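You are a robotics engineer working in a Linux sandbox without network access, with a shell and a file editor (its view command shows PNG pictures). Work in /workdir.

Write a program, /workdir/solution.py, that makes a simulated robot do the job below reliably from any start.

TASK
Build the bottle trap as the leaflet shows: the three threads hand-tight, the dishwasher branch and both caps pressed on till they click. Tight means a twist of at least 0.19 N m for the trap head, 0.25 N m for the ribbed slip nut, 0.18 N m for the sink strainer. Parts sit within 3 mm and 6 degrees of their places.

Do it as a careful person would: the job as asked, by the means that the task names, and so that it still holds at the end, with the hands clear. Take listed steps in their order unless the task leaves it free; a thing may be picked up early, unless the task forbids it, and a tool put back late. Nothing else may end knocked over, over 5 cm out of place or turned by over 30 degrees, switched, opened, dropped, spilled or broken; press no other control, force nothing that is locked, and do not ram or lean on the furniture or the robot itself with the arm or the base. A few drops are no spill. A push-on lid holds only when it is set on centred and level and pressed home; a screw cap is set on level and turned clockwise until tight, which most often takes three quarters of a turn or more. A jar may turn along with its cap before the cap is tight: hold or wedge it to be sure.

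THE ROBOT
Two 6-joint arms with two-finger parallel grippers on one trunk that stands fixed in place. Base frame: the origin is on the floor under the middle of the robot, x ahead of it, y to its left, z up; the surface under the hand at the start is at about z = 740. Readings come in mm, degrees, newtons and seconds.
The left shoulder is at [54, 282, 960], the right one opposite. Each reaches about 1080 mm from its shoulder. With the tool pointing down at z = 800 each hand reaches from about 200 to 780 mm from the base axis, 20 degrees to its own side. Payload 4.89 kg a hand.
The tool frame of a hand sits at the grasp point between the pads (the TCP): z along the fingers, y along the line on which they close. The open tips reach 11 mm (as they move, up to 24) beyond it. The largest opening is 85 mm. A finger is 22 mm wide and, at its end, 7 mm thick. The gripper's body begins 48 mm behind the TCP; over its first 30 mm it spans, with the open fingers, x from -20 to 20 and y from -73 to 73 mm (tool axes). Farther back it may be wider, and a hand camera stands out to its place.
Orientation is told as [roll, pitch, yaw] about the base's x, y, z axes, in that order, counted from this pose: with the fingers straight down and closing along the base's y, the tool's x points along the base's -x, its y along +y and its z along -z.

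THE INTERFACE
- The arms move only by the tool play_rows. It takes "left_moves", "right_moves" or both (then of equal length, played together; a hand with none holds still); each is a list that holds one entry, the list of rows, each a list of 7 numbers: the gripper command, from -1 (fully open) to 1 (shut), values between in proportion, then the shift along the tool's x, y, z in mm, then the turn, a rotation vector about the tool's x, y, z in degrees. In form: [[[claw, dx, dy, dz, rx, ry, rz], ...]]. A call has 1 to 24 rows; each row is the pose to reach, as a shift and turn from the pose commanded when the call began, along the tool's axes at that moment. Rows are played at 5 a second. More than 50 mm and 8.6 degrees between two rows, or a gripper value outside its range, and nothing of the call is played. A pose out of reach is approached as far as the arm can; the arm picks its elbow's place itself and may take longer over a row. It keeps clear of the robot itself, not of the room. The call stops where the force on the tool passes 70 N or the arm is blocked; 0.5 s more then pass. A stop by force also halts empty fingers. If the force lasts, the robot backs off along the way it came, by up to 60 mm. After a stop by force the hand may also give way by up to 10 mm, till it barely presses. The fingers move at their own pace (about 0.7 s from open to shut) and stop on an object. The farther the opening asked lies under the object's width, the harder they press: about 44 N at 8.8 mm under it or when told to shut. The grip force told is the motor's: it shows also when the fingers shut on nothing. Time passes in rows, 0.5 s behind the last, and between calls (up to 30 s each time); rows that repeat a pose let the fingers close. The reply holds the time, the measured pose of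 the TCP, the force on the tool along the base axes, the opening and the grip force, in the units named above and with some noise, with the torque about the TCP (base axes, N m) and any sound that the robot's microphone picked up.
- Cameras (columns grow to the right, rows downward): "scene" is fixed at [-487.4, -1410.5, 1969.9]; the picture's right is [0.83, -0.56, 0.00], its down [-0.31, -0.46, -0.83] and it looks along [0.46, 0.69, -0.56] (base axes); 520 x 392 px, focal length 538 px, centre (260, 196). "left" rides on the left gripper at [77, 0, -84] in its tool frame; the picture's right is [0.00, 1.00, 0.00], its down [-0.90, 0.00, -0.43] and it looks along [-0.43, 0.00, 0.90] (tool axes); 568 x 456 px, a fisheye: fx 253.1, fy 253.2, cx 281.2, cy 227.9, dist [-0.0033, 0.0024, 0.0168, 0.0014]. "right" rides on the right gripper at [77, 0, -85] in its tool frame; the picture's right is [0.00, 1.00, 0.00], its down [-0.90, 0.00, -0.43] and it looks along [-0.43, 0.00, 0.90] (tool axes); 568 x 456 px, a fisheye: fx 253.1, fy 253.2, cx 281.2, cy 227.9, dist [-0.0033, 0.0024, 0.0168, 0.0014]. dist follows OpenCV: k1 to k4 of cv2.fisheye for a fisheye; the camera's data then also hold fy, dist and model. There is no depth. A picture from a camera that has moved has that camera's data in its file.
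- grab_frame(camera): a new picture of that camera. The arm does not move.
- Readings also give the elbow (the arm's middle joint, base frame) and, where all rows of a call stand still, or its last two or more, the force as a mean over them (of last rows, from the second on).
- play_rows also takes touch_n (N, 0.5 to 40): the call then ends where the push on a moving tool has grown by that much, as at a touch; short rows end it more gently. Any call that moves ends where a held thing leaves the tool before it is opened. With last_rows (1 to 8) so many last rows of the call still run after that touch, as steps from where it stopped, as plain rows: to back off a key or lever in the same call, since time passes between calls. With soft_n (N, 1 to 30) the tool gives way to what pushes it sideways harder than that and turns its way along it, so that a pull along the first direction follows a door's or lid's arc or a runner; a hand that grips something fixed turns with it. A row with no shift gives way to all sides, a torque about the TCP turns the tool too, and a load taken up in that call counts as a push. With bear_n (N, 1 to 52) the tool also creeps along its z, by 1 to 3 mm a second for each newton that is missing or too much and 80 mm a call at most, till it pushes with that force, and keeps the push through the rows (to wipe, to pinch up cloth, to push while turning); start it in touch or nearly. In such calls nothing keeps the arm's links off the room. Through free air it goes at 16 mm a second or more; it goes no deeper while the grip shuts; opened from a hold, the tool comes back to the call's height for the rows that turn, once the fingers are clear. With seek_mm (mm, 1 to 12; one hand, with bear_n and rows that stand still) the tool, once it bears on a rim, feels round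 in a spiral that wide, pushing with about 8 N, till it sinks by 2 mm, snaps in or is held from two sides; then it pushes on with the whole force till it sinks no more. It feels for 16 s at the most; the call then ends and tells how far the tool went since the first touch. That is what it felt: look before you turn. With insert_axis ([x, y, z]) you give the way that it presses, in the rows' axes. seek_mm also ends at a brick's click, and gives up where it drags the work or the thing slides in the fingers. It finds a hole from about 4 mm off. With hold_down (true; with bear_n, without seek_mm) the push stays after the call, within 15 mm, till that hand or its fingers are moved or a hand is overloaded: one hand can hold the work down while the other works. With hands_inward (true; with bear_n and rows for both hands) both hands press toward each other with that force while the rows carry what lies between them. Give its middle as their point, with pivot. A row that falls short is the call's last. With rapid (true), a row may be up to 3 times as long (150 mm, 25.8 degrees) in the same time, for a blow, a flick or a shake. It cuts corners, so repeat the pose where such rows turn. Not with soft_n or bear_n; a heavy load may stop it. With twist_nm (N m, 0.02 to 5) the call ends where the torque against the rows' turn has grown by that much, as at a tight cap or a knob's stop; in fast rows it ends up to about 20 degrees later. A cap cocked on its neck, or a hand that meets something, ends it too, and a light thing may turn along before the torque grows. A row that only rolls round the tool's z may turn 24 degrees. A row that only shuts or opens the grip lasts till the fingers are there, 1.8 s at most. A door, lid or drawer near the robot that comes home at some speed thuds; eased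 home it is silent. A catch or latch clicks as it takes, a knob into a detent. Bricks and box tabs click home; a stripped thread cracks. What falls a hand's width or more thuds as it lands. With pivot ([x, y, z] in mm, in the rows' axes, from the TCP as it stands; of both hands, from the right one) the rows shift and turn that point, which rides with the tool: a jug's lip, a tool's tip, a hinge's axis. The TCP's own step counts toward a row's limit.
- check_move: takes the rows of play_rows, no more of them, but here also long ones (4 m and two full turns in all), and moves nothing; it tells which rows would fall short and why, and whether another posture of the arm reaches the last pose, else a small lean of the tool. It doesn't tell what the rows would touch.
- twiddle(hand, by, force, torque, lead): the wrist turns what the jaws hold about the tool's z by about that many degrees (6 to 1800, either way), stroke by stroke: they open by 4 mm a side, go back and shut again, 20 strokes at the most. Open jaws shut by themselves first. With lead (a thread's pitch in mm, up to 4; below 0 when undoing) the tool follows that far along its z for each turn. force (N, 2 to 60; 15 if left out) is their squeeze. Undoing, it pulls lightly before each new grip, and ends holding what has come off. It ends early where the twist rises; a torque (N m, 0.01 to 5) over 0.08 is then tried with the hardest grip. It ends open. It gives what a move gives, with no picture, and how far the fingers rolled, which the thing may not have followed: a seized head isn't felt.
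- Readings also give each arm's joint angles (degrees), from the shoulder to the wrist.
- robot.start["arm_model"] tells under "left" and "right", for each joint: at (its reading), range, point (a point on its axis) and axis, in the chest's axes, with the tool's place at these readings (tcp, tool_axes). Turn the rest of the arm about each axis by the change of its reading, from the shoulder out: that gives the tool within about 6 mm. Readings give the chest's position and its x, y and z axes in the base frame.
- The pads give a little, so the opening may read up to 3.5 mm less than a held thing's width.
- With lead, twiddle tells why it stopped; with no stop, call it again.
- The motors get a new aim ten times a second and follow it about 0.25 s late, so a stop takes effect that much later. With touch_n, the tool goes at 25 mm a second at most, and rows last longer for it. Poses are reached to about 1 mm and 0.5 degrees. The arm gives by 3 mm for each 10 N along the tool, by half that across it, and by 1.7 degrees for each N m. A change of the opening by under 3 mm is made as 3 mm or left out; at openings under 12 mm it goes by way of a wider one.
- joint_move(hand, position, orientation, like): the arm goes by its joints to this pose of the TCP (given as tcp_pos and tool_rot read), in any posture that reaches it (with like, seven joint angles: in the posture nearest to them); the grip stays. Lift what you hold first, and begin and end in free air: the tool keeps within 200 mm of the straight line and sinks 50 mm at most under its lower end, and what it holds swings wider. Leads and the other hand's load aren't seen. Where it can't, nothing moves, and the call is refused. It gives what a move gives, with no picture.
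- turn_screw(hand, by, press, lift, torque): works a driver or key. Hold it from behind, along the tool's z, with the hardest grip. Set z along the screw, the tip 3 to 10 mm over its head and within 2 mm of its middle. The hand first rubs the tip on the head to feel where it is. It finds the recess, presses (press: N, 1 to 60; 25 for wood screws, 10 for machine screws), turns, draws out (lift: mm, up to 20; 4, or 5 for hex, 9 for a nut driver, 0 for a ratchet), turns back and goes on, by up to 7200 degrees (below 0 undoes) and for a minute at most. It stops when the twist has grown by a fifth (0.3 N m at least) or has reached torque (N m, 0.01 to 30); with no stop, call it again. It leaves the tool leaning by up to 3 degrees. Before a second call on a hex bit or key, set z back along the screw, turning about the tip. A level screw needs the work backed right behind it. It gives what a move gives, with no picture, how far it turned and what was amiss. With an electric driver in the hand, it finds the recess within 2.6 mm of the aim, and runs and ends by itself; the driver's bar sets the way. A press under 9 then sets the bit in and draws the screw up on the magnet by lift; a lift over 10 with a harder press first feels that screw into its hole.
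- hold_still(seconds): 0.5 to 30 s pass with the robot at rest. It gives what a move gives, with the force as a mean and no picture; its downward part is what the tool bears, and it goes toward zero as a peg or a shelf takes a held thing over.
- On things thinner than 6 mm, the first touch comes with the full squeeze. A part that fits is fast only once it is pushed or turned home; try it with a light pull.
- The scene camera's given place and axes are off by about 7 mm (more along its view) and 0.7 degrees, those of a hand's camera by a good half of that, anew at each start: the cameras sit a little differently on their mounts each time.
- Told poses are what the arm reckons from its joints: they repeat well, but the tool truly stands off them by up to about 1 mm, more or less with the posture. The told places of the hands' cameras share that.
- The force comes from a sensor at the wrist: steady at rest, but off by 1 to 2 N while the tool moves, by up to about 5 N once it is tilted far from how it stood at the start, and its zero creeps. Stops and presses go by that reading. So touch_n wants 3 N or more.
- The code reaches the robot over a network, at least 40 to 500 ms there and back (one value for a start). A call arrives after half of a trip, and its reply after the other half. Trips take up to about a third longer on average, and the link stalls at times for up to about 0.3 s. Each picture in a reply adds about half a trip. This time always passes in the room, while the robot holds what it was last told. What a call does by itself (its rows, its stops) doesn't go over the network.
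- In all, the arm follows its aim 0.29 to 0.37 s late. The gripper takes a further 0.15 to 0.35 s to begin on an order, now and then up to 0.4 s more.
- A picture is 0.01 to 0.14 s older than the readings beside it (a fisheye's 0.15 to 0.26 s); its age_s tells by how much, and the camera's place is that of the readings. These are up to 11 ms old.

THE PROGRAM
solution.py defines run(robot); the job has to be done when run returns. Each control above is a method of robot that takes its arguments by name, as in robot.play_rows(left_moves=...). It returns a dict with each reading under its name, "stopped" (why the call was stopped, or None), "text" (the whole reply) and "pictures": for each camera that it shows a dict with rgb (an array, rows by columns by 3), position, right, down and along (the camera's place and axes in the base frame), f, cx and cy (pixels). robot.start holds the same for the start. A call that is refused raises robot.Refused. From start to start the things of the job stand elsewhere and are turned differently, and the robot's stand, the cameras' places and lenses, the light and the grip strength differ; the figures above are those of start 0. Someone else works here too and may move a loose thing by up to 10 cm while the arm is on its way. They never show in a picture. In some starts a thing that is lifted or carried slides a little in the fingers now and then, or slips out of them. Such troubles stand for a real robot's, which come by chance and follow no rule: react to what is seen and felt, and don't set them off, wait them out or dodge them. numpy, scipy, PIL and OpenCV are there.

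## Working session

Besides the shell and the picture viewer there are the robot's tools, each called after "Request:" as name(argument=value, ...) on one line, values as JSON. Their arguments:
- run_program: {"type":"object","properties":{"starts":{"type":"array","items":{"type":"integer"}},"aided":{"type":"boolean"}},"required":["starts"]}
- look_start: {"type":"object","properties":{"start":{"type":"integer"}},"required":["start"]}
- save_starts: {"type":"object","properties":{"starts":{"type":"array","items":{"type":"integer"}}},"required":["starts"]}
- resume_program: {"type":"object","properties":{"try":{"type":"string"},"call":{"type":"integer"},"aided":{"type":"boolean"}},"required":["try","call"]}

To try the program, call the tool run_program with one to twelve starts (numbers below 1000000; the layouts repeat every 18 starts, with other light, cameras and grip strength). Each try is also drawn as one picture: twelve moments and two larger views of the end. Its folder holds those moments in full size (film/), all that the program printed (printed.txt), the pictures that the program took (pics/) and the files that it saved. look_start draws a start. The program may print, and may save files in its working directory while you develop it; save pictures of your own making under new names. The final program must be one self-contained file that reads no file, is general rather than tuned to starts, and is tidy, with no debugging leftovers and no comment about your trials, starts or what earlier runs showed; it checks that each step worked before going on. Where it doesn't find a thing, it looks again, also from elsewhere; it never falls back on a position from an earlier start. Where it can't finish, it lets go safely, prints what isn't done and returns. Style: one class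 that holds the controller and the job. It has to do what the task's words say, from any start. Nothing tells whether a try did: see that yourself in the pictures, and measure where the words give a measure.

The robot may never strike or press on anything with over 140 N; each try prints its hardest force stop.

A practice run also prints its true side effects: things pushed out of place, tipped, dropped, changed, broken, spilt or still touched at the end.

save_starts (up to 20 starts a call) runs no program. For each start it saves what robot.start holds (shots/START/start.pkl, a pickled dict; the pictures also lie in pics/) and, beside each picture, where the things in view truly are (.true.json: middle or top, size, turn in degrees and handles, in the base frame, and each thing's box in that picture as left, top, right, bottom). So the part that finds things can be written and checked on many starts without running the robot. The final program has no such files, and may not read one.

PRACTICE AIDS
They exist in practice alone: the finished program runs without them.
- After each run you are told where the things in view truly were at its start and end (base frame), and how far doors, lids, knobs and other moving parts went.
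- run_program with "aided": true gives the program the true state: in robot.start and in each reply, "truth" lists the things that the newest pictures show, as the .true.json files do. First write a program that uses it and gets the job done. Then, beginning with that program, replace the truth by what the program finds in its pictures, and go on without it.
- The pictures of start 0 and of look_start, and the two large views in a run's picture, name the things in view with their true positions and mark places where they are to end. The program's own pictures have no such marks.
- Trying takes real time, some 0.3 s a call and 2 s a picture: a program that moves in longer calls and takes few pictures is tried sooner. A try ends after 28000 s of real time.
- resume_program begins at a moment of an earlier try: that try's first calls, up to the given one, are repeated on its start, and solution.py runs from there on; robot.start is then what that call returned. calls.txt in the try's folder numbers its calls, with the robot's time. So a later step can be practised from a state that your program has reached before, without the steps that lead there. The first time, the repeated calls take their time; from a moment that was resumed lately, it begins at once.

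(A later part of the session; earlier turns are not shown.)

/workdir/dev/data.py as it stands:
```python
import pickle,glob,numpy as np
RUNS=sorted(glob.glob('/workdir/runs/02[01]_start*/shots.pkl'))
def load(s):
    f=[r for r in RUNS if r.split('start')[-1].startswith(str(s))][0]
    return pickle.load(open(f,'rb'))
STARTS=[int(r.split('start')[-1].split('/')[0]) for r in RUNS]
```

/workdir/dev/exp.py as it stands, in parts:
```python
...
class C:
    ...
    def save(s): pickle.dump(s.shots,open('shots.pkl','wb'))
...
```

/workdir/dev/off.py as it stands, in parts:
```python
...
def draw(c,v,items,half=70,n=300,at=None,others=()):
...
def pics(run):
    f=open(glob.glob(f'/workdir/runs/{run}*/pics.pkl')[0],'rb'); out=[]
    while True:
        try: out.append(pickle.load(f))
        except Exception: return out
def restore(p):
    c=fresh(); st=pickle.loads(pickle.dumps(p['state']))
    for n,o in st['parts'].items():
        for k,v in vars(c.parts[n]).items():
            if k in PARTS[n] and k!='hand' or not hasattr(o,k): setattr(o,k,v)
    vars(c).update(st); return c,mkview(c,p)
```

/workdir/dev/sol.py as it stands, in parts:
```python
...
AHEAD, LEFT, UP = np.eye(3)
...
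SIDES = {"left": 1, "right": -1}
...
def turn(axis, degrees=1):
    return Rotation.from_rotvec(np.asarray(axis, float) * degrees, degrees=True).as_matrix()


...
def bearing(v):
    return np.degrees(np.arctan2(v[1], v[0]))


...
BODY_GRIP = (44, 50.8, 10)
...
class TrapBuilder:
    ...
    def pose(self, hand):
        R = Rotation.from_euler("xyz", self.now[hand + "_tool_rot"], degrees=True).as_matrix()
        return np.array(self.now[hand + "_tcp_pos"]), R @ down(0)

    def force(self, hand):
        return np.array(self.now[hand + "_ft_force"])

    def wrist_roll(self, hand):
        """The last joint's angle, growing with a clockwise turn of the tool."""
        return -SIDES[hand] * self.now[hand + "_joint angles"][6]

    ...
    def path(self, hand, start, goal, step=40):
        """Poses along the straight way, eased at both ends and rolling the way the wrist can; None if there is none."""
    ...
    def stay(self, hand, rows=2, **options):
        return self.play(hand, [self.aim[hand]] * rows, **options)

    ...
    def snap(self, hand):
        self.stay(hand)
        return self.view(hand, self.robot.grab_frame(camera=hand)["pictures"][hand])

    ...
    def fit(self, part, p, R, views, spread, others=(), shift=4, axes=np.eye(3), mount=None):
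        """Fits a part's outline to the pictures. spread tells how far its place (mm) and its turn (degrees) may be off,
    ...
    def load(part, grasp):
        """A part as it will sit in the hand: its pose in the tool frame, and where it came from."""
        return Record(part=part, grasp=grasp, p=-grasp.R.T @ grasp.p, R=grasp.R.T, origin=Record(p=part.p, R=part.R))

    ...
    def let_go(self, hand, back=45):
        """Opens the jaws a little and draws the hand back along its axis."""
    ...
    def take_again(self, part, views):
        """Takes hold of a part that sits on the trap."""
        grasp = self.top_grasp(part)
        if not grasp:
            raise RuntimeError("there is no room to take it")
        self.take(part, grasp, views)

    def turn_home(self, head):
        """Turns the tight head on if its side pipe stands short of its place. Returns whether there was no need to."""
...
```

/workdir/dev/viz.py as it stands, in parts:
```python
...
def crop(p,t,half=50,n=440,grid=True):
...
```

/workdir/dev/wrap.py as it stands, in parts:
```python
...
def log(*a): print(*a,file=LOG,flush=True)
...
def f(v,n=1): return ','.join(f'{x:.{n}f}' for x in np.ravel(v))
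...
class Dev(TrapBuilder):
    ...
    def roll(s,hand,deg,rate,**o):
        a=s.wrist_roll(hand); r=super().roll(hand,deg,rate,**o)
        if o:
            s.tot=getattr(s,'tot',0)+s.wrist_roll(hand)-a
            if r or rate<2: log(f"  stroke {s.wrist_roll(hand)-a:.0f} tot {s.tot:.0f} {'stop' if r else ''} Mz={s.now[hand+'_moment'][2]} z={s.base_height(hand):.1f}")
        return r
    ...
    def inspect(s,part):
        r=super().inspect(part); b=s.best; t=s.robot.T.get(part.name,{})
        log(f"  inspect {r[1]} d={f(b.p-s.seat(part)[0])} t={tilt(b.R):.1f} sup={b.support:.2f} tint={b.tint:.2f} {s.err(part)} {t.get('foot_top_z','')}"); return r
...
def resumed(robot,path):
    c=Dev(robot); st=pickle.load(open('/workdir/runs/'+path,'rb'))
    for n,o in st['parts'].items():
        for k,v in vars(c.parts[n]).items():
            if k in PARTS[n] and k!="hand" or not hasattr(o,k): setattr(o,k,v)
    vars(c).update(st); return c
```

```bash
cd /workdir && cat > /tmp/v.py <<'E'
import sys,json,numpy as np
from PIL import Image,ImageDraw
run=sys.argv[1]; ids=sys.argv[2].split(',')
import glob
ims=[]
for i in ids:
    p=glob.glob(f'/workdir/runs/{run}/pics/{int(i):03d}_*.png')[0]
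    im=Image.open(p).convert('RGB').crop((110,60,450,400)); ImageDraw.Draw(im).text((4,4),i,fill=(255,255,0)); ims.append(im)
    j=json.load(open(p[:-3]+'json')); print(i,j['position'],j['along'])
n=int(sys.argv[3]); W=Image.new('RGB',(340*n,340*((len(ims)+n-1)//n)))
for k,im in enumerate(ims): W.paste(im,(340*(k%n),340*(k//n)))
W.save('/tmp/v.png')
E
python3 /tmp/v.py 038_start279 200,252,255,258,270,273,277,288,292,295,307,310 4
```

```text
200 [785.1, 36.9, 1022.8] [-0.0008, -0.4335, -0.9011]
252 [838.1, 91.8, 1020.1] [-0.2503, -0.4447, -0.86]
255 [679.4, -0.8, 1019.4] [0.5099, 0.0018, -0.8603]
258 [769.5, 73.9, 1013.8] [0.091, -0.4165, -0.9046]
270 [784.6, 105.5, 1020.1] [0.0043, -0.5103, -0.86]
273 [694.7, -54.2, 1020.5] [0.4337, 0.2595, -0.8629]
277 [774.5, 75.8, 1013.9] [0.0633, -0.4258, -0.9026]
288 [784.3, 105.1, 1020.1] [0.0063, -0.5065, -0.8622]
292 [694.4, -54.4, 1020.4] [0.4346, 0.2566, -0.8633]
295 [774.6, 75.5, 1013.9] [0.0625, -0.4251, -0.903]
307 [784.8, 105.4, 1020.2] [0.0045, -0.5067, -0.8622]
310 [694.4, -54.4, 1020.1] [0.436, 0.2572, -0.8624]
```

View /tmp/v.png

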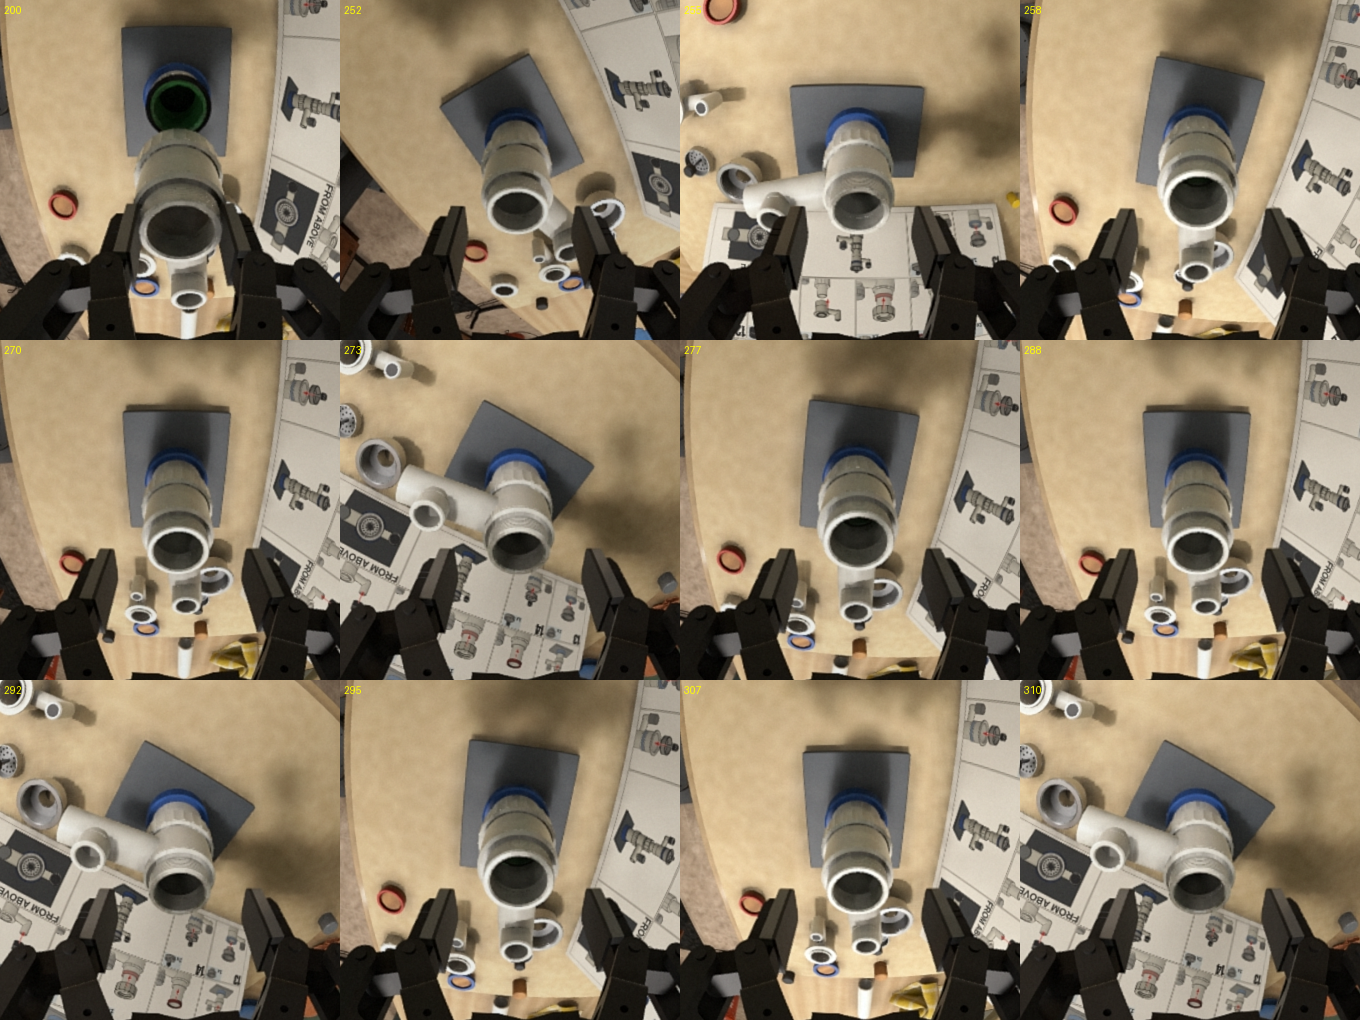

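```bash
cd /workdir && cat > solution.py <<'E'
import sys; sys.path.insert(0,'/workdir/dev')
from wrap import *
def run(robot):
    c=resumed(robot,'039_start279/state_217.pkl')
    for h in SIDES: c.aim[h]=c.pose(h)
    head=c.parts['trap head']; h=head.hand
    c.inspect(head)
    def show(t): log(t,'roll',f"{c.wrist_roll(h):.1f}",'M',f(c.now[h+'_moment'],2),'F',f(c.force(h)),'g',c.now[h+'_finger_gap'],c.now[h+'_finger_force'],'yaw',c.robot.T['trap head']['yaw'],c.robot.T.get('catch cup',{}).get('yaw'))
    c.turn_home(head)
    head.grip=BODY_GRIP
    c.take_again(head,[]); show('taken')
    c.stay(h,bear_n=8); show('bear')
    for i in range(10):
        c.roll(h,2,1,bear_n=8); show(i)
    c.snap(h); show('snap')
    c.let_go(h); c.inspect(head)
E
```

```text
(no output)
```

Request:
resume_program(try="038_start279", call=218, aided=true)

```text
start 279: the program ran to its end; ended at 602 s after 51 calls; force stops 0; side effects: none; picture: runs/040_start279/film.png
truly, at the start (base frame, mm): catch cup middle [697.0, 123.0, 785.0], turned 177.0 degrees; bowl seal middle [645.0, 250.0, 763.0], turned -90.0 degrees; vent float middle [881.0, 235.0, 764.0], turned -167.0 degrees; dip tube middle [813.0, -453.0, 756.0], turned -179.0 degrees; slip washer middle [635.0, -140.0, 764.0], turned -90.0 degrees; strainer gasket middle [735.0, -300.0, 763.0], turned -90.0 degrees; strainer insert middle [821.0, -212.0, 770.0], turned 47.0 degrees; trap head middle [795.0, 167.0, 775.0], turned -13.0 degrees; vent cap middle [817.0, 328.0, 765.0], turned -85.0 degrees; ribbed slip nut middle [627.0, -244.0, 763.0], turned -112.0 degrees; dishwasher branch middle [735.0, -189.0, 779.0], turned -90.0 degrees; spigot cap middle [656.0, -343.0, 762.0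], turned 114.0 degrees; sink strainer middle [835.0, -140.0, 772.0], turned -90.0 degrees; trap bowl stand middle [785.0, 0.0, 791.0], turned -90.0 degrees; trap parts board middle [840.0, 0.0, 761.0], turned -90.0 degrees
truly, at the end (base frame, mm): vent float middle [881.0, 235.0, 764.0], turned -167.0 degrees; dip tube middle [813.0, -453.0, 756.0], turned -179.0 degrees; slip washer middle [635.0, -140.0, 764.0], turned -90.0 degrees; strainer gasket middle [735.0, -300.0, 763.0], turned -90.0 degrees; strainer insert middle [821.0, -212.0, 770.0], turned 47.0 degrees; trap head middle [789.0, -31.0, 857.0], turned -84.0 degrees; vent cap middle [817.0, 328.0, 765.0], turned -85.0 degrees; ribbed slip nut middle [627.0, -244.0, 763.0], turned -112.0 degrees; dishwasher branch middle [735.0, -189.0, 779.0], turned -90.0 degrees; spigot cap middle [656.0, -343.0, 762.0], turned 114.0 degrees; sink strainer middle [835.0, -140.0, 772.0], turned -90.0 degrees; trap bowl stand middle [785.0, 1.0, 791.0], turned -91.0 degrees; trap parts board middle [840.0, 0.0, 761.0], turned -90.0 degrees; leaflet middle [989.0, 0.0, 885.0], turned -90.0 degrees
```

```bash
cd /workdir && cp dev/sol.py solution.py; d=$(ls -d runs/*_start279 | tail -1); echo $d; cat $d/log.txt | cut -c1-200
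```

```text
runs/040_start279
  inspect True d=-0.3,0.4,0.3 t=0.2 sup=0.74 tint=0.58 err=-0.2,-1.3,0.0 t0/0 y-77.8/-78.0 [820.0, 894.0]
  grip room=20 slant=0 w=50.8 g=50.8/35.9 F=2.6,-0.2,1.1
  stroke 6 tot 6 stop Mz=-0.22 z=68.5
  inspect True d=-0.5,0.5,0.1 t=0.3 sup=0.76 tint=0.60 err=0.2,-0.6,0.0 t0/0 y-82.5/-82.0 [820.0, 894.0]
  grip room=20 slant=0 w=50.8 g=50.8/34.6 F=0.5,-0.7,1.2
taken roll 61.4 M 0.08,0.19,0.02 F 0.5,-0.7,1.2 g 50.8 34.6 yaw -82.0 -76.0
bear roll 61.4 M 0.09,0.22,-0.01 F -0.6,0.1,8.6 g 50.8 35.1 yaw -82.0 -76.0
  stroke 1 tot 7  Mz=0.66 z=68.7
0 roll 62.2 M 0.05,0.20,0.66 F -0.7,-0.3,7.9 g 50.8 34.4 yaw -83.0 -76.0
  stroke 2 tot 9  Mz=0.6 z=68.5
1 roll 64.4 M 0.09,0.14,0.60 F -0.9,-0.9,7.4 g 50.8 35.3 yaw -83.0 -76.0
  stroke 2 tot 11  Mz=0.53 z=68.2
2 roll 66.6 M 0.13,0.09,0.53 F -1.1,-1.0,7.3 g 50.8 34.7 yaw -83.0 -76.0
  stroke 2 tot 13  Mz=0.35 z=68.0
3 roll 68.9 M 0.07,0.12,0.35 F -0.6,-0.5,7.5 g 50.3 34.1 yaw -83.0 -76.0
  stroke 2 tot 15  Mz=0.32 z=67.8
4 roll 70.8 M 0.00,0.09,0.32 F -1.4,0.3,7.8 g 50.3 33.1 yaw -83.0 -76.0
  stroke 2 tot 17  Mz=0.51 z=67.7
5 roll 72.4 M 0.03,0.16,0.51 F -0.7,0.0,7.2 g 50.0 31.8 yaw -83.0 -76.0
  stroke 2 tot 18  Mz=0.97 z=67.7
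6 roll 73.9 M 0.12,0.19,0.97 F -0.6,-2.2,8.3 g 50.0 31.9 yaw -83.0 -76.0
  stroke 2 tot 20  Mz=0.89 z=67.6
7 roll 75.9 M 0.12,0.01,0.89 F -2.0,-2.8,5.3 g 50.3 32.1 yaw -84.0 -77.0
  stroke 2 tot 22  Mz=0.9 z=67.3
8 roll 77.6 M 0.07,0.05,0.90 F -2.8,-2.0,7.2 g 50.3 33.3 yaw -84.0 -77.0
  stroke 2 tot 24  Mz=0.8 z=67.0
9 roll 80.0 M 0.03,0.16,0.80 F -0.6,-0.5,8.1 g 50.8 33.8 yaw -84.0 -77.0
snap roll 80.1 M 0.06,0.15,0.77 F -0.7,-0.6,8.1 g 50.8 34.2 yaw -84.0 -77.0
  inspect True d=-0.3,0.9,0.2 t=0.3 sup=0.75 tint=0.62 err=-0.6,-0.4,0.0 t0/0 y-84.0/-84.0 [820.0, 894.0]
```

```bash
cd /workdir && cat dev/off.py; grep -n "def view" -A22 solution.py; grep -n "    def fit" -A52 solution.py; grep -n '"trap head": ' -A8 solution.py
```

```text
"""offline harness"""
import sys; sys.path.insert(0,'/workdir/dev')
import pickle,time,cv2,numpy as np
from sol import *
from data import load,STARTS
from viz import sheet,label
from scipy.spatial.transform import Rotation
def fresh(layout=0):
    return TrapBuilder(Record(start=pickle.load(open(f'/workdir/shots/{layout}/start.pkl','rb'))))
def mkview(c,p):
    h=p['hand']; c.now=dict(c.now); c.now[h+'_tcp_pos']=p['tcp']; c.now[h+'_tool_rot']=Rotation.from_matrix(p['R']@down(0)).as_euler('xyz',degrees=True); c.now[h+'_finger_gap']=p['gap']
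    v=c.view(h,p); v.rgb=p['rgb']; v.tag=p.get('tag'); v.T=p.get('T'); return v
def centre(part,p,R):
    q=rims(part.rods).reshape(-1,3); return p+R@(q.max(0)+q.min(0))/2
def draw(c,v,items,half=70,n=300,at=None,others=()):
    rods=[placed(a.rods,p,R) for a,p,R in items]
    q=c.project(v,np.array(at if at is not None else middle(rods[0])))
    k=n/(2*half); M=np.array([[k,0,n/2-k*q[0]],[0,k,n/2-k*q[1]]])
    im=cv2.warpAffine(v.rgb[...,::-1],M,(n,n),flags=cv2.INTER_CUBIC).copy()
    for i,r in enumerate(rods):
        m=c.edges(v,r,list(others)+rods[:i]+rods[i+1:],1,0)
        if m:
            for q,w in zip(c.project(v,m.points),m.support):
                q=(q*k+M[:,2]); cv2.circle(im,(int(round(q[0])),int(round(q[1]))),1,(0,255,0) if w>.4 else (0,0,255),-1)
    return im
import glob
def pics(run):
    f=open(glob.glob(f'/workdir/runs/{run}*/pics.pkl')[0],'rb'); out=[]
    while True:
        try: out.append(pickle.load(f))
        except Exception: return out
def restore(p):
    c=fresh(); st=pickle.loads(pickle.dumps(p['state']))
    for n,o in st['parts'].items():
        for k,v in vars(c.parts[n]).items():
            if k in PARTS[n] and k!='hand' or not hasattr(o,k): setattr(o,k,v)
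    vars(c).update(st); return c,mkview(c,p)
429:    def view(self, hand, picture):
430-        """A picture made ready: which pixels show the room, its tones for finding edges and its hues for finding parts."""
431-        tcp, R = self.pose(hand)
432-        view = Record(hand=hand, tcp=tcp, R=R, position=np.array(picture["position"]), dist=list(picture["dist"]),
433-                      axes=np.array([picture["right"], picture["down"], picture["along"]]),
434-                      f=np.array([picture["f"], picture["fy"]]), centre=np.array([picture["cx"], picture["cy"]]))
435-        rgb = cv2.GaussianBlur(picture["rgb"].astype(np.float32), (0, 0), 0.6) + 8
436-        height, width = rgb.shape[:2]
437-        free = cv2.circle(np.zeros((height, width), np.uint8), (width // 2, height // 2), 280, 1, -1)
438-        paint(free, self.project(view, finger_corners(self.now[hand + "_finger_gap"]) @ R.T + tcp), 0)
439-        view.free = cv2.erode(free, np.ones((5, 5)), borderValue=0)
440-        view.wood = np.median(rgb[height // 8:height // 2, width // 4:-width // 4].reshape(-1, 3), 0)
441-        rgb /= self.wood.get(hand, view.wood)
442-        view.tones = rgb @ np.array([[0.33, -1.2, 1.5], [0.34, -1.2, -1.5], [0.33, 2.4, 0]], np.float32)
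443-        view.hues = np.log(rgb) @ np.array([[1 / 3, 1, -0.5], [1 / 3, -1, -0.5], [1 / 3, 0, 1]], np.float32)
444-        background = cv2.medianBlur(np.clip(view.hues[..., 2] * 400 + 128, 68, 140).astype(np.uint8), 61)
445-        view.hues[..., 2] -= background / np.float32(400) - 0.32
446-        return view
447-
448-    def eye(self, view):
449-        return view.position + self.mount[view.hand][:3] @ view.axes
450-
451-    def project(self, view, points):
491:    def fit(self, part, p, R, views, spread, others=(), shift=4, axes=np.eye(3), mount=None):
492-        """Fits a part's outline to the pictures. spread tells how far its place (mm) and its turn (degrees) may be off,
493-        along these axes. With mount, that hand's camera is corrected too. support is the share of outline seen."""
494-        mid = middle(part.rods)
495-        centre, R0 = p + R @ mid, R
496-        x, scale = (np.r_[np.zeros(6), self.mount[mount]], np.r_[spread, 4, 4, 4, 0.5, 0.5, 0.5]) if mount else \
497-            (np.zeros(6), np.array(spread))
498-
499-        def misses(x):
500-            if mount:
501-                self.mount[mount] = x[6:]
502-            Q = turn(x[3:6]) @ R0
503-            e = np.concatenate([np.sqrt(m.weight) * ((self.project(m.view, m.local @ Q.T + centre + x[:3]) * m.normal).sum(1)
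504-                                                     - m.target) for m in matches])
505-            return np.r_[e / (1 + (e / (0.7 * reach)) ** 2) ** 0.25, 1.5 * np.r_[x[:3] @ axes, x[3:6] @ axes, x[6:]] / scale]
506-
507-        for i, reach in enumerate((2, 2, 1.5, 1, 1) if mount else (2, 1.5, 1, 1)):
508-            matches = [m for m in (self.edges(v, placed(part.rods, p, R), others, reach, shift * (i == 0)) for v in views) if m]
509-            if not matches:
510-                return Record(p=p, R=R, support=0)
511-            for m in matches:
512-                m.local = (m.points - p) @ R - mid
513-            for _ in range(2):
514-                e = misses(x)
515-                slopes = np.array([(misses(x + 1e-3 * u) - e) / 1e-3 for u in np.eye(len(x))]).T
516-                x = x - np.linalg.lstsq(slopes, e, rcond=None)[0]
517-            misses(x)
518-            R = turn(x[3:6]) @ R0
519-            p = centre + x[:3] - R @ mid
520-        return Record(p=p, R=R, support=np.concatenate([m.support for m in matches]).mean())
521-
522-    def likeness(self, part, view):
523-        """How well each pixel has the part's colour, from -1 to 1."""
524-        low, high = np.array(COLOURS[part.colour]).T
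525-        hues = view.hues.copy()
526-        if part.colour in ("dark", "black"):
527-            hues[..., 2] += 0.25 * np.clip(-hues[..., 0] - 0.6, 0, 0.8)
528-        return np.clip((np.minimum(hues - low, high - hues) / [0.2, 0.07, 0.06]).min(2), -1, 1).astype(np.float32)
529-
530-    def region(self, view, corners):
531-        """The pixels within a flat piece of the fixture."""
532-        corners = self.stand.p + np.array(corners) @ self.stand.R.T
533-        border = np.concatenate([np.linspace(a, b, 20) for a, b in zip(np.roll(corners, 1, 0), corners)])
534-        return cv2.fillPoly(np.zeros_like(view.free), [self.project(view, border).round().astype(np.int32)], 1) > 0
535-
536-    def evidence(self, part, view, others):
537-        """The likeness outside the known things, and a second layer that tells where that is.
538-        On the stand's plate only what differs from the plate counts."""
539-        likeness, seen = self.likeness(part, view), view.free.copy()
540-        for rods in others:
541-            paint(seen, self.project(view, rims(rods)), 0)
542-        seen[self.region(view, LEAFLET) | self.region(view, OFF_TABLE)] = 0
543-        plate = self.region(view, np.array(PLATE) * [1.03, 1.03, 1]) & (seen > 0)
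225:    "trap head": dict(
226-        hand="left", colour="pale", rests=[(96, 83), (96, -83), (113, 87), (113, -87)],
227-        rods=[post(29, 0, 24, 25.4), post(25.4, 24, 58), post(20.4, 58, 74, 16.4), pipe(14, 20, 92, 41, 11),
228-              post(11.7, 50, 70, 8.3, x=64)],
229-        grip=(60, 40.8, 10), host=("stand", 0), heights=(88, 74, 68), way="screw", aim=-90, twist=0.36),
230-    "vent float": dict(
231-        hand="left", colour="yellow", rods=[post(7.4, 1.3, 22.7), post(6.2, 0, 24)], rests=LYING,
232-        grip=(17, 14.8, 8), host=("trap head", 64), heights=(138, 123, 123), way="set"),
233-    "vent cap": dict(
```

```bash
cd /workdir && cat > /tmp/hy.py <<'E'
import sys; sys.path.insert(0,'/workdir/dev')
from off import *
import os
for d in sorted(glob.glob('/workdir/runs/0[23]*_start*')):
    if not os.path.exists(d+'/pics.pkl') or os.path.getsize(d+'/pics.pkl')<1e6: continue
    P=pics(os.path.basename(d))
    L=[i for i,p in enumerate(P) if p['tag']=='trap head' and 'line_up' in p['where']]
    if not L or 'trap head' not in P[L[-1]]['T']: continue
    p=P[L[-1]]
    try: c,v=restore(p)
    except Exception as e: print(d,e); continue
    part=c.parts['trap head']; held=c.held[v.hand]
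    q,R=v.tcp+v.R@held.p,v.R@held.R
    a=c.fit(part,q,R,[v],[5,1.5,.05,.01,.01,2],shift=7,axes=v.R)
    bs=[c.fit(part,q,turn(UP,y)@R,[v],[5,1.5,.05,.01,.01,4],shift=7,axes=v.R) for y in (-8,-4,0,4,8)]
    t=p['T']['trap head']['yaw']
    after=[x['T']['trap head']['yaw'] for x in P[L[-1]+1:] if 'trap head' in x['T']]
    cup=p['T'].get('catch cup',{}).get('yaw')
    print(os.path.basename(d),f"true {t} prior {bearing(R[:,0]):.1f} fit {bearing(a.R[:,0]):.1f} stand {bearing(c.stand.R[:,0]):.1f} wide",' '.join(f"{bearing(b.R[:,0]):.0f}/{b.support:.2f}" for b in bs),'after',after[:1],after[-1:],'cup',cup,flush=True)
E
OMP_NUM_THREADS=1 timeout 550 python3 /tmp/hy.py 2>&1 | tail -50
```

```text
022_start180 true -95.0 prior -94.9 fit -95.1 stand -0.1 wide -102/0.56 -99/0.56 -95/0.77 -92/0.57 -87/0.51 after [-95.0] [-95.0] cup 130.0
022_start194 true -95.0 prior -94.8 fit -94.7 stand 0.1 wide -103/0.58 -98/0.64 -95/0.79 -92/0.60 -87/0.54 after [-95.0] [-95.0] cup 13.0
023_start185 true -90.0 prior -90.2 fit -90.2 stand -0.1 wide -98/0.66 -94/0.69 -90/0.80 -86/0.67 -83/0.66 after [-90.0] [-92.0] cup -112.0
023_start194 true -90.0 prior -89.9 fit -90.0 stand 0.0 wide -97/0.49 -94/0.51 -90/0.58 -86/0.50 -82/0.49 after [-90.0] [-90.0] cup -115.0
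023_start197 true -90.0 prior -90.0 fit -89.4 stand 0.1 wide -98/0.58 -94/0.60 -89/0.77 -86/0.62 -82/0.58 after [-90.0] [-90.0] cup -155.0
026_start198 true -90.0 prior -90.0 fit -90.2 stand 0.0 wide -97/0.68 -93/0.71 -90/0.82 -87/0.71 -82/0.65 after [-90.0] [-90.0] cup 134.0
026_start200 true -90.0 prior -90.3 fit -90.6 stand -0.3 wide -97/0.63 -94/0.67 -91/0.77 -88/0.68 -82/0.63 after [-84.0] [-90.0] cup 172.0
026_start201 true -91.0 prior -90.4 fit -90.8 stand -0.4 wide -98/0.63 -94/0.67 -91/0.80 -87/0.64 -83/0.59 after [-90.0] [-90.0] cup -149.0
026_start207 true -89.0 prior -89.8 fit -89.5 stand 0.1 wide -97/0.54 -93/0.59 -89/0.74 -87/0.57 -82/0.54 after [-90.0] [-90.0] cup -91.0
026_start208 true -90.0 prior -90.0 fit -89.7 stand -0.0 wide -98/0.59 -93/0.62 -90/0.77 -87/0.64 -83/0.58 after [-90.0] [-90.0] cup 147.0
026_start210 true -90.0 prior -89.8 fit -89.8 stand -0.1 wide -97/0.61 -93/0.65 -90/0.77 -87/0.64 -82/0.60 after [-90.0] [-90.0] cup -18.0
030_start216 true -90.0 prior -89.9 fit -90.3 stand -0.1 wide -98/0.58 -94/0.62 -90/0.75 -87/0.62 -81/0.54 after [-90.0] [-90.0] cup -118.0
030_start217 true -90.0 prior -89.8 fit -90.0 stand -0.0 wide -98/0.61 -93/0.65 -90/0.81 -87/0.65 -83/0.61 after [-90.0] [-90.0] cup -37.0
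030_start220 true -89.0 prior -90.0 fit -89.6 stand -0.1 wide -97/0.52 -93/0.56 -90/0.70 -86/0.54 -82/0.50 after [-90.0] [-90.0] cup -135.0
030_start221 true -90.0 prior -89.9 fit -90.0 stand -0.2 wide -98/0.61 -93/0.64 -90/0.76 -87/0.64 -82/0.62 after [-88.0] [-88.0] cup 137.0
030_start222 true -90.0 prior -89.8 fit -90.1 stand -0.1 wide -98/0.64 -93/0.68 -90/0.79 -86/0.65 -83/0.62 after [-90.0] [-90.0] cup 17.0
030_start223 true -90.0 prior -89.9 fit -89.9 stand -0.1 wide -97/0.63 -93/0.67 -90/0.78 -87/0.64 -81/0.60 after [-90.0] [-90.0] cup -168.0
030_start225 true -89.0 prior -89.9 fit -89.3 stand 0.0 wide -98/0.60 -93/0.61 -89/0.78 -87/0.65 -82/0.58 after [-84.0] [-87.0] cup 43.0
030_start226 true -90.0 prior -90.1 fit -90.7 stand -0.1 wide -98/0.56 -94/0.59 -91/0.77 -87/0.60 -81/0.58 after [-89.0] [-89.0] cup 33.0
030_start229 true -90.0 prior -90.3 fit -90.2 stand -0.1 wide -98/0.64 -94/0.69 -90/0.82 -87/0.70 -83/0.66 after [-89.0] [-89.0] cup 161.0
030_start232 true -90.0 prior -90.1 fit -90.5 stand -0.2 wide -98/0.64 -94/0.67 -90/0.79 -87/0.64 -82/0.62 after [-90.0] [-90.0] cup 50.0
030_start233 true -89.0 prior -89.3 fit -89.0 stand 0.3 wide -97/0.60 -92/0.65 -89/0.78 -86/0.63 -82/0.59 after [-90.0] [-90.0] cup 176.0
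035_start234 true -90.0 prior -90.0 fit -90.1 stand -0.2 wide -98/0.62 -93/0.64 -90/0.77 -87/0.64 -83/0.61 after [-84.0] [-84.0] cup 133.0
035_start243 true -90.0 prior -90.1 fit -89.9 stand -0.1 wide -98/0.65 -93/0.69 -90/0.78 -87/0.68 -82/0.64 after [-90.0] [-90.0] cup -83.0
035_start245 true -90.0 prior -90.0 fit -89.8 stand 0.0 wide -97/0.57 -93/0.60 -90/0.72 -87/0.61 -83/0.57 after [-84.0] [-85.0] cup -131.0
035_start248 true -90.0 prior -89.9 fit -89.5 stand 0.1 wide -98/0.63 -94/0.65 -90/0.72 -86/0.63 -82/0.63 after [-90.0] [-90.0] cup 8.0
035_start249 true -90.0 prior -90.0 fit -89.9 stand 0.0 wide -98/0.57 -93/0.61 -90/0.75 -86/0.62 -82/0.57 after [-90.0] [-90.0] cup -84.0
035_start251 true -90.0 prior -90.2 fit -90.4 stand -0.2 wide -99/0.69 -94/0.69 -90/0.81 -87/0.70 -82/0.68 after [-90.0] [-90.0] cup 177.0
035_start261 true -90.0 prior -90.0 fit -90.2 stand 0.1 wide -97/0.54 -94/0.56 -90/0.66 -86/0.55 -83/0.55 after [-90.0] [-90.0] cup 163.0
035_start269 true -90.0 prior -89.8 fit -89.8 stand 0.0 wide -97/0.63 -93/0.65 -90/0.77 -87/0.65 -83/0.61 after [-86.0] [-90.0] cup 173.0
039_start279 true -90.0 prior -89.9 fit -89.9 stand -0.1 wide -98/0.63 -93/0.66 -90/0.80 -87/0.66 -81/0.61 after [-86.0] [-90.0] cup 159.0
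```

```bash
cd /workdir && cat > /tmp/hy2.py <<'E'
import sys; sys.path.insert(0,'/workdir/dev')
from off import *
import json
P=pics('039_start279')
p0=[p for p in P if p['tag']=='trap head' and 'line_up' in p['where']][-1]
print([ (p['T']['catch cup']['yaw'],p['n']) for p in P if 'catch cup' in p['T']][15:45])
A0=np.array([p0['right'],p0['down'],p0['along']]); Rrel=A0@p0['R']; prel=(np.array(p0['position'])-p0['tcp'])@p0['R']
def load_pic(run,i,gap):
    f=glob.glob(f'/workdir/runs/{run}/pics/{i:03d}_*.png')[0]; j=json.load(open(f[:-3]+'json'))
    A=np.array([j['right'],j['down'],j['along']]); R=A.T@Rrel
    u,_,w=np.linalg.svd(R); R=u@w
    return dict(p0,**j,rgb=cv2.imread(f)[...,::-1].copy(),R=R,tcp=np.array(j['position'])-R@prel,gap=gap)
p=load_pic('038_start279',200,40.8); c,v=restore(p)
part=c.parts['trap head']; held=c.held[v.hand]
print('tool yaw',bearing(v.R[:,0]),'039:',bearing(p0['R'][:,0]), v.tcp,p0['tcp'])
q,R=v.tcp+v.R@held.p,v.R@held.R
bs=[c.fit(part,q,turn(UP,y)@R,[v],[5,1.5,.05,.01,.01,4],shift=7,axes=v.R) for y in (-8,-4,0,4,8)]
print(' '.join(f"{bearing(b.R[:,0]):.1f}/{b.support:.2f}" for b in bs))
b=max(bs,key=lambda b:b.support)
cv2.imwrite('/tmp/v.png',np.hstack([draw(c,v,[(part,b.p,b.R)],half=130,n=520),cv2.resize(p0['rgb'][130:390,160:420,::-1],(520,520))]))
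E
OMP_NUM_THREADS=1 python3 /tmp/hy2.py; sed -n 163,178p runs/038_start279/calls.txt | tr '\n' ';'; echo;  sed -n 166,184p runs/039_start279/calls.txt | tr '\n' ';'
```

```text
[(175.0, 58), (175.0, 61), (175.0, 64), (175.0, 67), (159.0, 75), (159.0, 84), (159.0, 87), (159.0, 90), (159.0, 94), (159.0, 97), (159.0, 117), (159.0, 126), (159.0, 129), (159.0, 132), (159.0, 136), (159.0, 139), (159.0, 153), (159.0, 156), (159.0, 159), (159.0, 167), (159.0, 214), (159.0, 217), (159.0, 220), (159.0, 231), (159.0, 234), (159.0, 237), (159.0, 240), (159.0, 243), (159.0, 252), (159.0, 261)]
tool yaw 89.94942379216651 039: 90.1 [784.78857846 -40.11302336 939.58895957] [784.7 -40.3 939.3]
-98.3/0.54 -93.4/0.52 -91.0/0.53 -84.9/0.53 -82.5/0.56
163 365.2 s play_rows;164 366.8 s play_rows;165 367.2 s grab_frame;166 369.7 s play_rows;167 371.6 s play_rows;168 374.6 s play_rows;169 376.2 s play_rows;170 380.0 s play_rows;171 382.4 s play_rows;172 383.9 s play_rows;173 386.5 s play_rows;174 389.0 s play_rows;175 390.5 s play_rows;176 392.5 s play_rows;177 394.0 s play_rows;178 399.3 s play_rows;
166 374.3 s play_rows;167 374.8 s grab_frame;168 377.3 s play_rows;169 379.2 s play_rows;170 382.3 s play_rows;171 383.8 s play_rows;172 387.3 s play_rows;173 390.1 s play_rows;174 391.7 s play_rows;175 394.3 s play_rows;176 396.8 s play_rows;177 398.4 s play_rows;178 400.5 s play_rows;179 402.0 s play_rows;180 407.4 s play_rows;181 412.8 s play_rows;182 415.2 s play_rows;183 416.7 s play_rows;184 419.2 s play_rows;
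```

View /tmp/v.png

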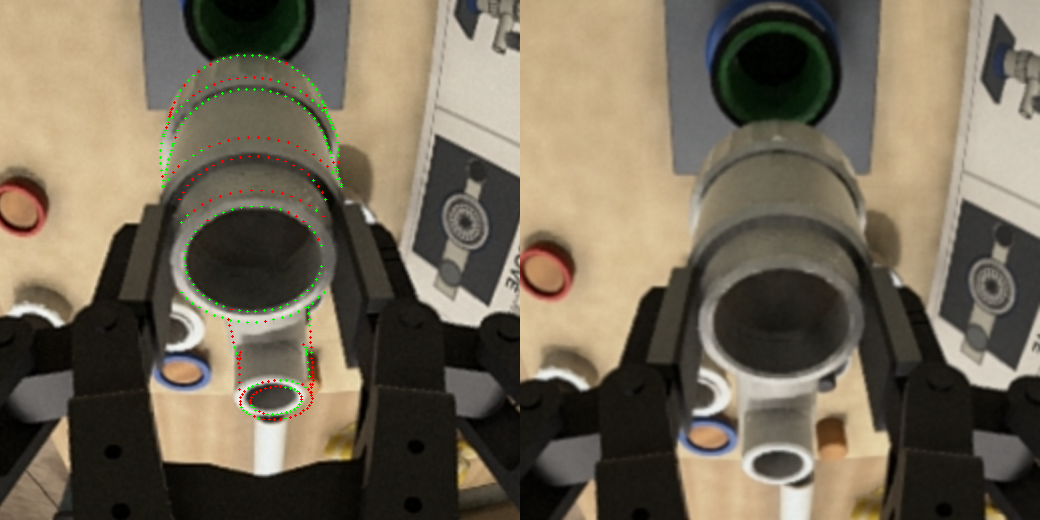

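```bash
cd /workdir && cat >> /tmp/hy2.py <<'E'
import itertools
res=[]
t0=time.time()
for y,t,z in itertools.product((-8,-4,0,4,8),(-8,-4,0,4,8),(-4,0,4)):
    Q=turn(v.R[:,1],t)@turn(UP,y)
    b=c.fit(part,v.tcp+Q@(q-v.tcp)+z*UP,Q@R,[v],[5,1.5,2,1,4,4],shift=7,axes=v.R); res.append(b)
print(time.time()-t0,len(res))
res.sort(key=lambda b:-b.support)
for b in res[:8]:
    print(f"{b.support:.2f} yaw {bearing(b.R[:,0]):.1f} rot",np.round(Rotation.from_matrix(v.R.T@b.R@R.T@v.R).as_rotvec(degrees=True),1),'grip d',np.round((b.p+b.R[:,2]*60-q-R[:,2]*60)@v.R,1))
b=res[0]
cv2.imwrite('/tmp/v.png',draw(c,v,[(part,b.p,b.R)],half=130,n=520))
E
OMP_NUM_THREADS=1 python3 /tmp/hy2.py | tail -9; grep -n "    def edges" -A42 solution.py
```

```text
2.5722432136535645 75
0.77 yaw -84.0 rot [-0.1  1.2 -6.1] grip d [-0.8 -0.1  1.1]
0.74 yaw -83.8 rot [-0.4  1.6 -6.2] grip d [-1.1 -0.2  0.9]
0.71 yaw -84.2 rot [ 0.3  2.2 -5.8] grip d [-1.2  0.2  0.3]
0.60 yaw -98.4 rot [0.  1.  8.3] grip d [-0.7 -0.   0.9]
0.60 yaw -84.1 rot [-0.1  1.3 -5.9] grip d [-0.  -0.1 -2. ]
0.59 yaw -90.8 rot [-0.   1.   0.8] grip d [-0.6 -0.   0.8]
0.58 yaw -82.6 rot [-0.1  0.8 -7.5] grip d [-0.5 -0.   0.6]
0.58 yaw -93.6 rot [-0.1  1.1  3.6] grip d [-0.8 -0.1  1. ]
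465:    def edges(self, view, rods, others, reach, shift):
466-        """Pairs points of the outline with edges within reach pixels, after a common shift of up to shift pixels."""
467-        points, tangents = outline(rods, self.eye(view))
468-        seen = self.visible(view, points, np.vstack([rods, *others]))
469-        if seen.sum() < 8:
470-            return None
471-        points, pixel = points[seen], self.project(view, points[seen])
472-        normal = unit(self.project(view, points + 0.1 * tangents[seen]) - pixel)[:, ::-1] * [1, -1]
473-        span = np.ceil(1.5 * shift + 2.5 * reach + 1)
474-        steps = np.arange(-span, span + 0.1, 0.5)
475-        lines = cv2.remap(view.tones, (pixel[:, None] + steps[:, None] * normal[:, None]).astype(np.float32), None,
476-                          cv2.INTER_CUBIC, borderMode=cv2.BORDER_REPLICATE)
477-        slope = np.linalg.norm(np.gradient(lines, 0.5, axis=1), axis=2)
478-        slope = slope / (slope + 0.08)
479-        rows = np.arange(len(points))
480-        shifts = normal @ np.mgrid[-shift:shift + 0.1, -shift:shift + 0.1].reshape(2, -1)
481-        ridge = slope - cv2.blur(slope, (13, 1))
482-        expected = shifts[:, ridge[rows[:, None], np.round(2 * (shifts + span)).astype(int)].sum(0).argmax()]
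483-        peak = (slope[:, 1:-1] >= slope[:, :-2]) & (slope[:, 1:-1] > slope[:, 2:])
484-        k = 1 + (slope[:, 1:-1] * peak * np.exp(-0.5 * ((steps[1:-1] - expected[:, None]) / reach) ** 2)).argmax(1)
485-        a, b, c = slope[rows, k - 1], slope[rows, k], slope[rows, k + 1]
486-        offset = steps[k] + np.clip(0.25 * (a - c) / (a - 2 * b + c - 1e-9), -0.25, 0.25)
487-        weight = np.clip((b - 0.15) / 0.4, 0, 1) * np.exp(-0.5 * ((offset - expected) / (1.5 * reach)) ** 2)
488-        return Record(view=view, points=points, normal=normal, target=(pixel * normal).sum(1) + offset, weight=weight,
489-                      support=weight * (abs(offset) < 1))
490-
491-    def fit(self, part, p, R, views, spread, others=(), shift=4, axes=np.eye(3), mount=None):
492-        """Fits a part's outline to the pictures. spread tells how far its place (mm) and its turn (degrees) may be off,
493-        along these axes. With mount, that hand's camera is corrected too. support is the share of outline seen."""
494-        mid = middle(part.rods)
495-        centre, R0 = p + R @ mid, R
496-        x, scale = (np.r_[np.zeros(6), self.mount[mount]], np.r_[spread, 4, 4, 4, 0.5, 0.5, 0.5]) if mount else \
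497-            (np.zeros(6), np.array(spread))
498-
499-        def misses(x):
500-            if mount:
501-                self.mount[mount] = x[6:]
502-            Q = turn(x[3:6]) @ R0
503-            e = np.concatenate([np.sqrt(m.weight) * ((self.project(m.view, m.local @ Q.T + centre + x[:3]) * m.normal).sum(1)
504-                                                     - m.target) for m in matches])
505-            return np.r_[e / (1 + (e / (0.7 * reach)) ** 2) ** 0.25, 1.5 * np.r_[x[:3] @ axes, x[3:6] @ axes, x[6:]] / scale]
506-
507-        for i, reach in enumerate((2, 2, 1.5, 1, 1) if mount else (2, 1.5, 1, 1)):
```

```bash
cd /workdir && grep grab runs/038_start287/calls.txt | awk '{printf "%s:%d ", $1, $2}' | cut -c1-620; echo; ls runs/038_start287/pics | grep png | sed -n 25,62p | tr '\n' ' '; cat /tmp/sub.py; sed -n 1448,1469p solution.py; grep -n "def top_grasp" -A25 solution.py;  grep -n "    def take(" -A32 solution.py
```

```text
5:11 10:18 14:23 17:27 20:31 23:35 26:39 30:48 35:54 39:60 42:63 45:67 48:72 51:75 55:114 58:120 61:124 70:141 79:157 82:163 85:169 89:180 92:184 133:237 142:250 145:256 148:261 152:271 155:276 170:307 173:313 176:318 190:347 193:353 196:358 204:372 252:476 255:483 258:489 269:505 272:512 275:519 286:536 289:542 292:550 303:566 307:577 313:588 317:596 320:601 328:616 337:629 340:636 344:644 347:650 350:655 359:671 416:764 419:770 422:773 433:790 436:796 439:799 447:814 460:833 463:839 467:851 470:857 473:862 490:900 493:906 496:911 505:928 515:947 518:953 522:964 525:971 528:975 536:989 545:1004 549:1012 553:1020

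110_left.png 114_left.png 159_left.png 169_left.png 173_left.png 176_left.png 181_left.png 184_left.png 201_left.png 204_left.png 208_left.png 223_left.png 226_left.png 230_left.png 238_left.png 291_left.png 294_left.png 297_left.png 309_left.png 312_left.png 315_left.png 327_left.png 330_left.png 334_left.png 345_left.png 349_left.png 356_left.png 360_left.png 363_left.png 372_left.png 381_left.png 384_left.png 388_left.png 392_left.png 395_left.png 404_left.png 464_left.png 467_left.png import os
def sub(f,a,b):
    f=os.path.join('/workdir/dev/src',f if f.endswith('.py') else f+'.py'); s=open(f).read(); assert s.count(a)==1,(f,s.count(a),a); open(f,'w').write(s.replace(a,b))
def between(f,a,b,new):
    f=os.path.join('/workdir/dev/src',f if f.endswith('.py') else f+'.py'); s=open(f).read(); i=s.index(a); j=s.index(b,i) if b else len(s); open(f,'w').write(s[:i]+new+s[j:])
    def install(self, part):
        """One step of the leaflet, from wherever the part is. Returns whether that is settled: it is seen to be done,
        or it is the branch and goes home without a click."""
        if not part.on:
            self.sounds = ""
            self.fetch(part)
            self.put_on(part)
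        views, part.done = self.inspect(part)
        if part.done or part.aim is not None and part.pressed > 1:
            return True
        print(f"The {part.name} is not home yet.")
        if part.way == "press" and not part.pressed and part.p[2] < BOARD + part.heights[1] + 3 and tilt(part.R) < 6:
            self.press(part)
            return False
        self.take_again(part, views)
        if part.threaded:
            self.screw(part)
        else:
            self.lift_off(part)
            self.put_on(part)
        return False

938:    def top_grasp(self, part, room=3):
939-        """The best grasp along the part's axis with so much room, as a tool pose in the part's frame; None if there is none."""
940-        tips, width, squeeze = part.grip
941-        tips = tips if self.on_peg(part, part.p) and tilt(part.R) < 6 else max(tips, 1.5)
942-        present, grasps = bearing(-self.aim[part.hand][1][:, 0]), []
943-        for yaw in range(0, 360, 15):
944-            for spare in (14, 8):
945-                grasp = Record(p=(tips + tip(width)) * UP, R=down(yaw), width=width, squeeze=squeeze, opening=width + spare)
946-                grasp.room = min(self.grasp_room(part, grasp, part.p, part.R), 20)
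947-                if grasp.room < room or distance(hand_points(grasp.opening) @ grasp.R.T + grasp.p, part.rods).min() < 2:
948-                    continue
949-                grasp.merit = min(grasp.room, 12) + 0.2 * grasp.room + 0.4 * spare
950-                if part.aim is None:
951-                    grasp.merit -= 0.01 * abs(wrap(bearing(part.R @ heading(yaw)) - present))
952-                else:       # with its side pipe away from the camera, the part does not hide its seat
953-                    grasp.merit += 4 * heading(yaw)[0] - 30 * (not self.mount_poses(part.fitter, part, self.load(part, grasp)))
954-                grasps.append(grasp)
955-        return next((grasp for grasp in sorted(grasps, key=lambda g: -g.merit)
956-                     if self.route(part.hand, *self.approach(part, grasp))), None)
957-
958-    def side_grasps(self, part):
959-        """Grasps across the part's axis with level jaws, the best for each slant of the tool to that axis."""
960-        heights = np.arange(0.5, part.rods[:, 5].max())
961-        main = part.rods[~part.rods[:, [0, 1, 3, 4]].any(1)]
962-        radius = np.where((heights[:, None] > main[:, 2]) & (heights[:, None] < main[:, 5]), main[:, 6], 0).max(1)
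963-        level = np.cross(part.R[:, 2], UP)
1045:    def take(self, part, grasp, views):
1046-        """Looks once more from just above the part, then goes down by touch and grips it."""
1047-        hand = part.hand
1048-        self.gap[hand] = min(grasp.opening, 85)
1049-        self.travel(hand, *self.approach(part, grasp))
1050-        view, others, give = self.snap(hand), self.things(part.name), 1 if tilt(part.R) > 1 else 0.01
1051-        check = self.fit(part, part.p, part.R, [view], [6, 6, 0.1, give, give, 3], others, shift=5)
1052-        if check.support < 0.3 or apart(self.approach(check, grasp, 0)[0], self.approach(part, grasp, 0)[0]) > 3.5:
1053-            raise RuntimeError("it is no longer where it was")
1054-        self.review([view], part.p, part.name)
1055-        if self.grasp_room(part, grasp, part.p, part.R) < 2:
1056-            raise RuntimeError("something has come in the way")
1057-        pose = self.fit(part, part.p, part.R, views + [view], [3, 3, 0.1, give, give, 2], others, shift=1)
1058-        part.p, part.R = pose.p, pose.R
1059-        self.go(hand, *self.approach(part, grasp, 25))
1060-        if self.go(hand, *self.approach(part, grasp, 0), step=5, touch_n=5):
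1061-            raise RuntimeError("the fingers met something on the way to it")
1062-        self.close_on(part, grasp)
1063-        self.held[hand], part.p = self.load(part, grasp), None
1064-
1065-    def pick(self, part, grasp, views):
1066-        self.take(part, grasp, views)
1067-        self.shift(part.hand, 14 * UP, step=4)
1068-        if not self.gripping(part.hand):
1069-            raise RuntimeError("it did not come up with the hand")
1070-        self.shift(part.hand, 30 * UP, step=15)
1071-
1072-    def pinch(self, hand):
1073-        """The grip force, as a mean of several readings."""
1074-        readings = []
1075-        for _ in range(4):
1076-            self.stay(hand, rows=1)
1077-            readings.append(self.now[hand + "_finger_force"])
```

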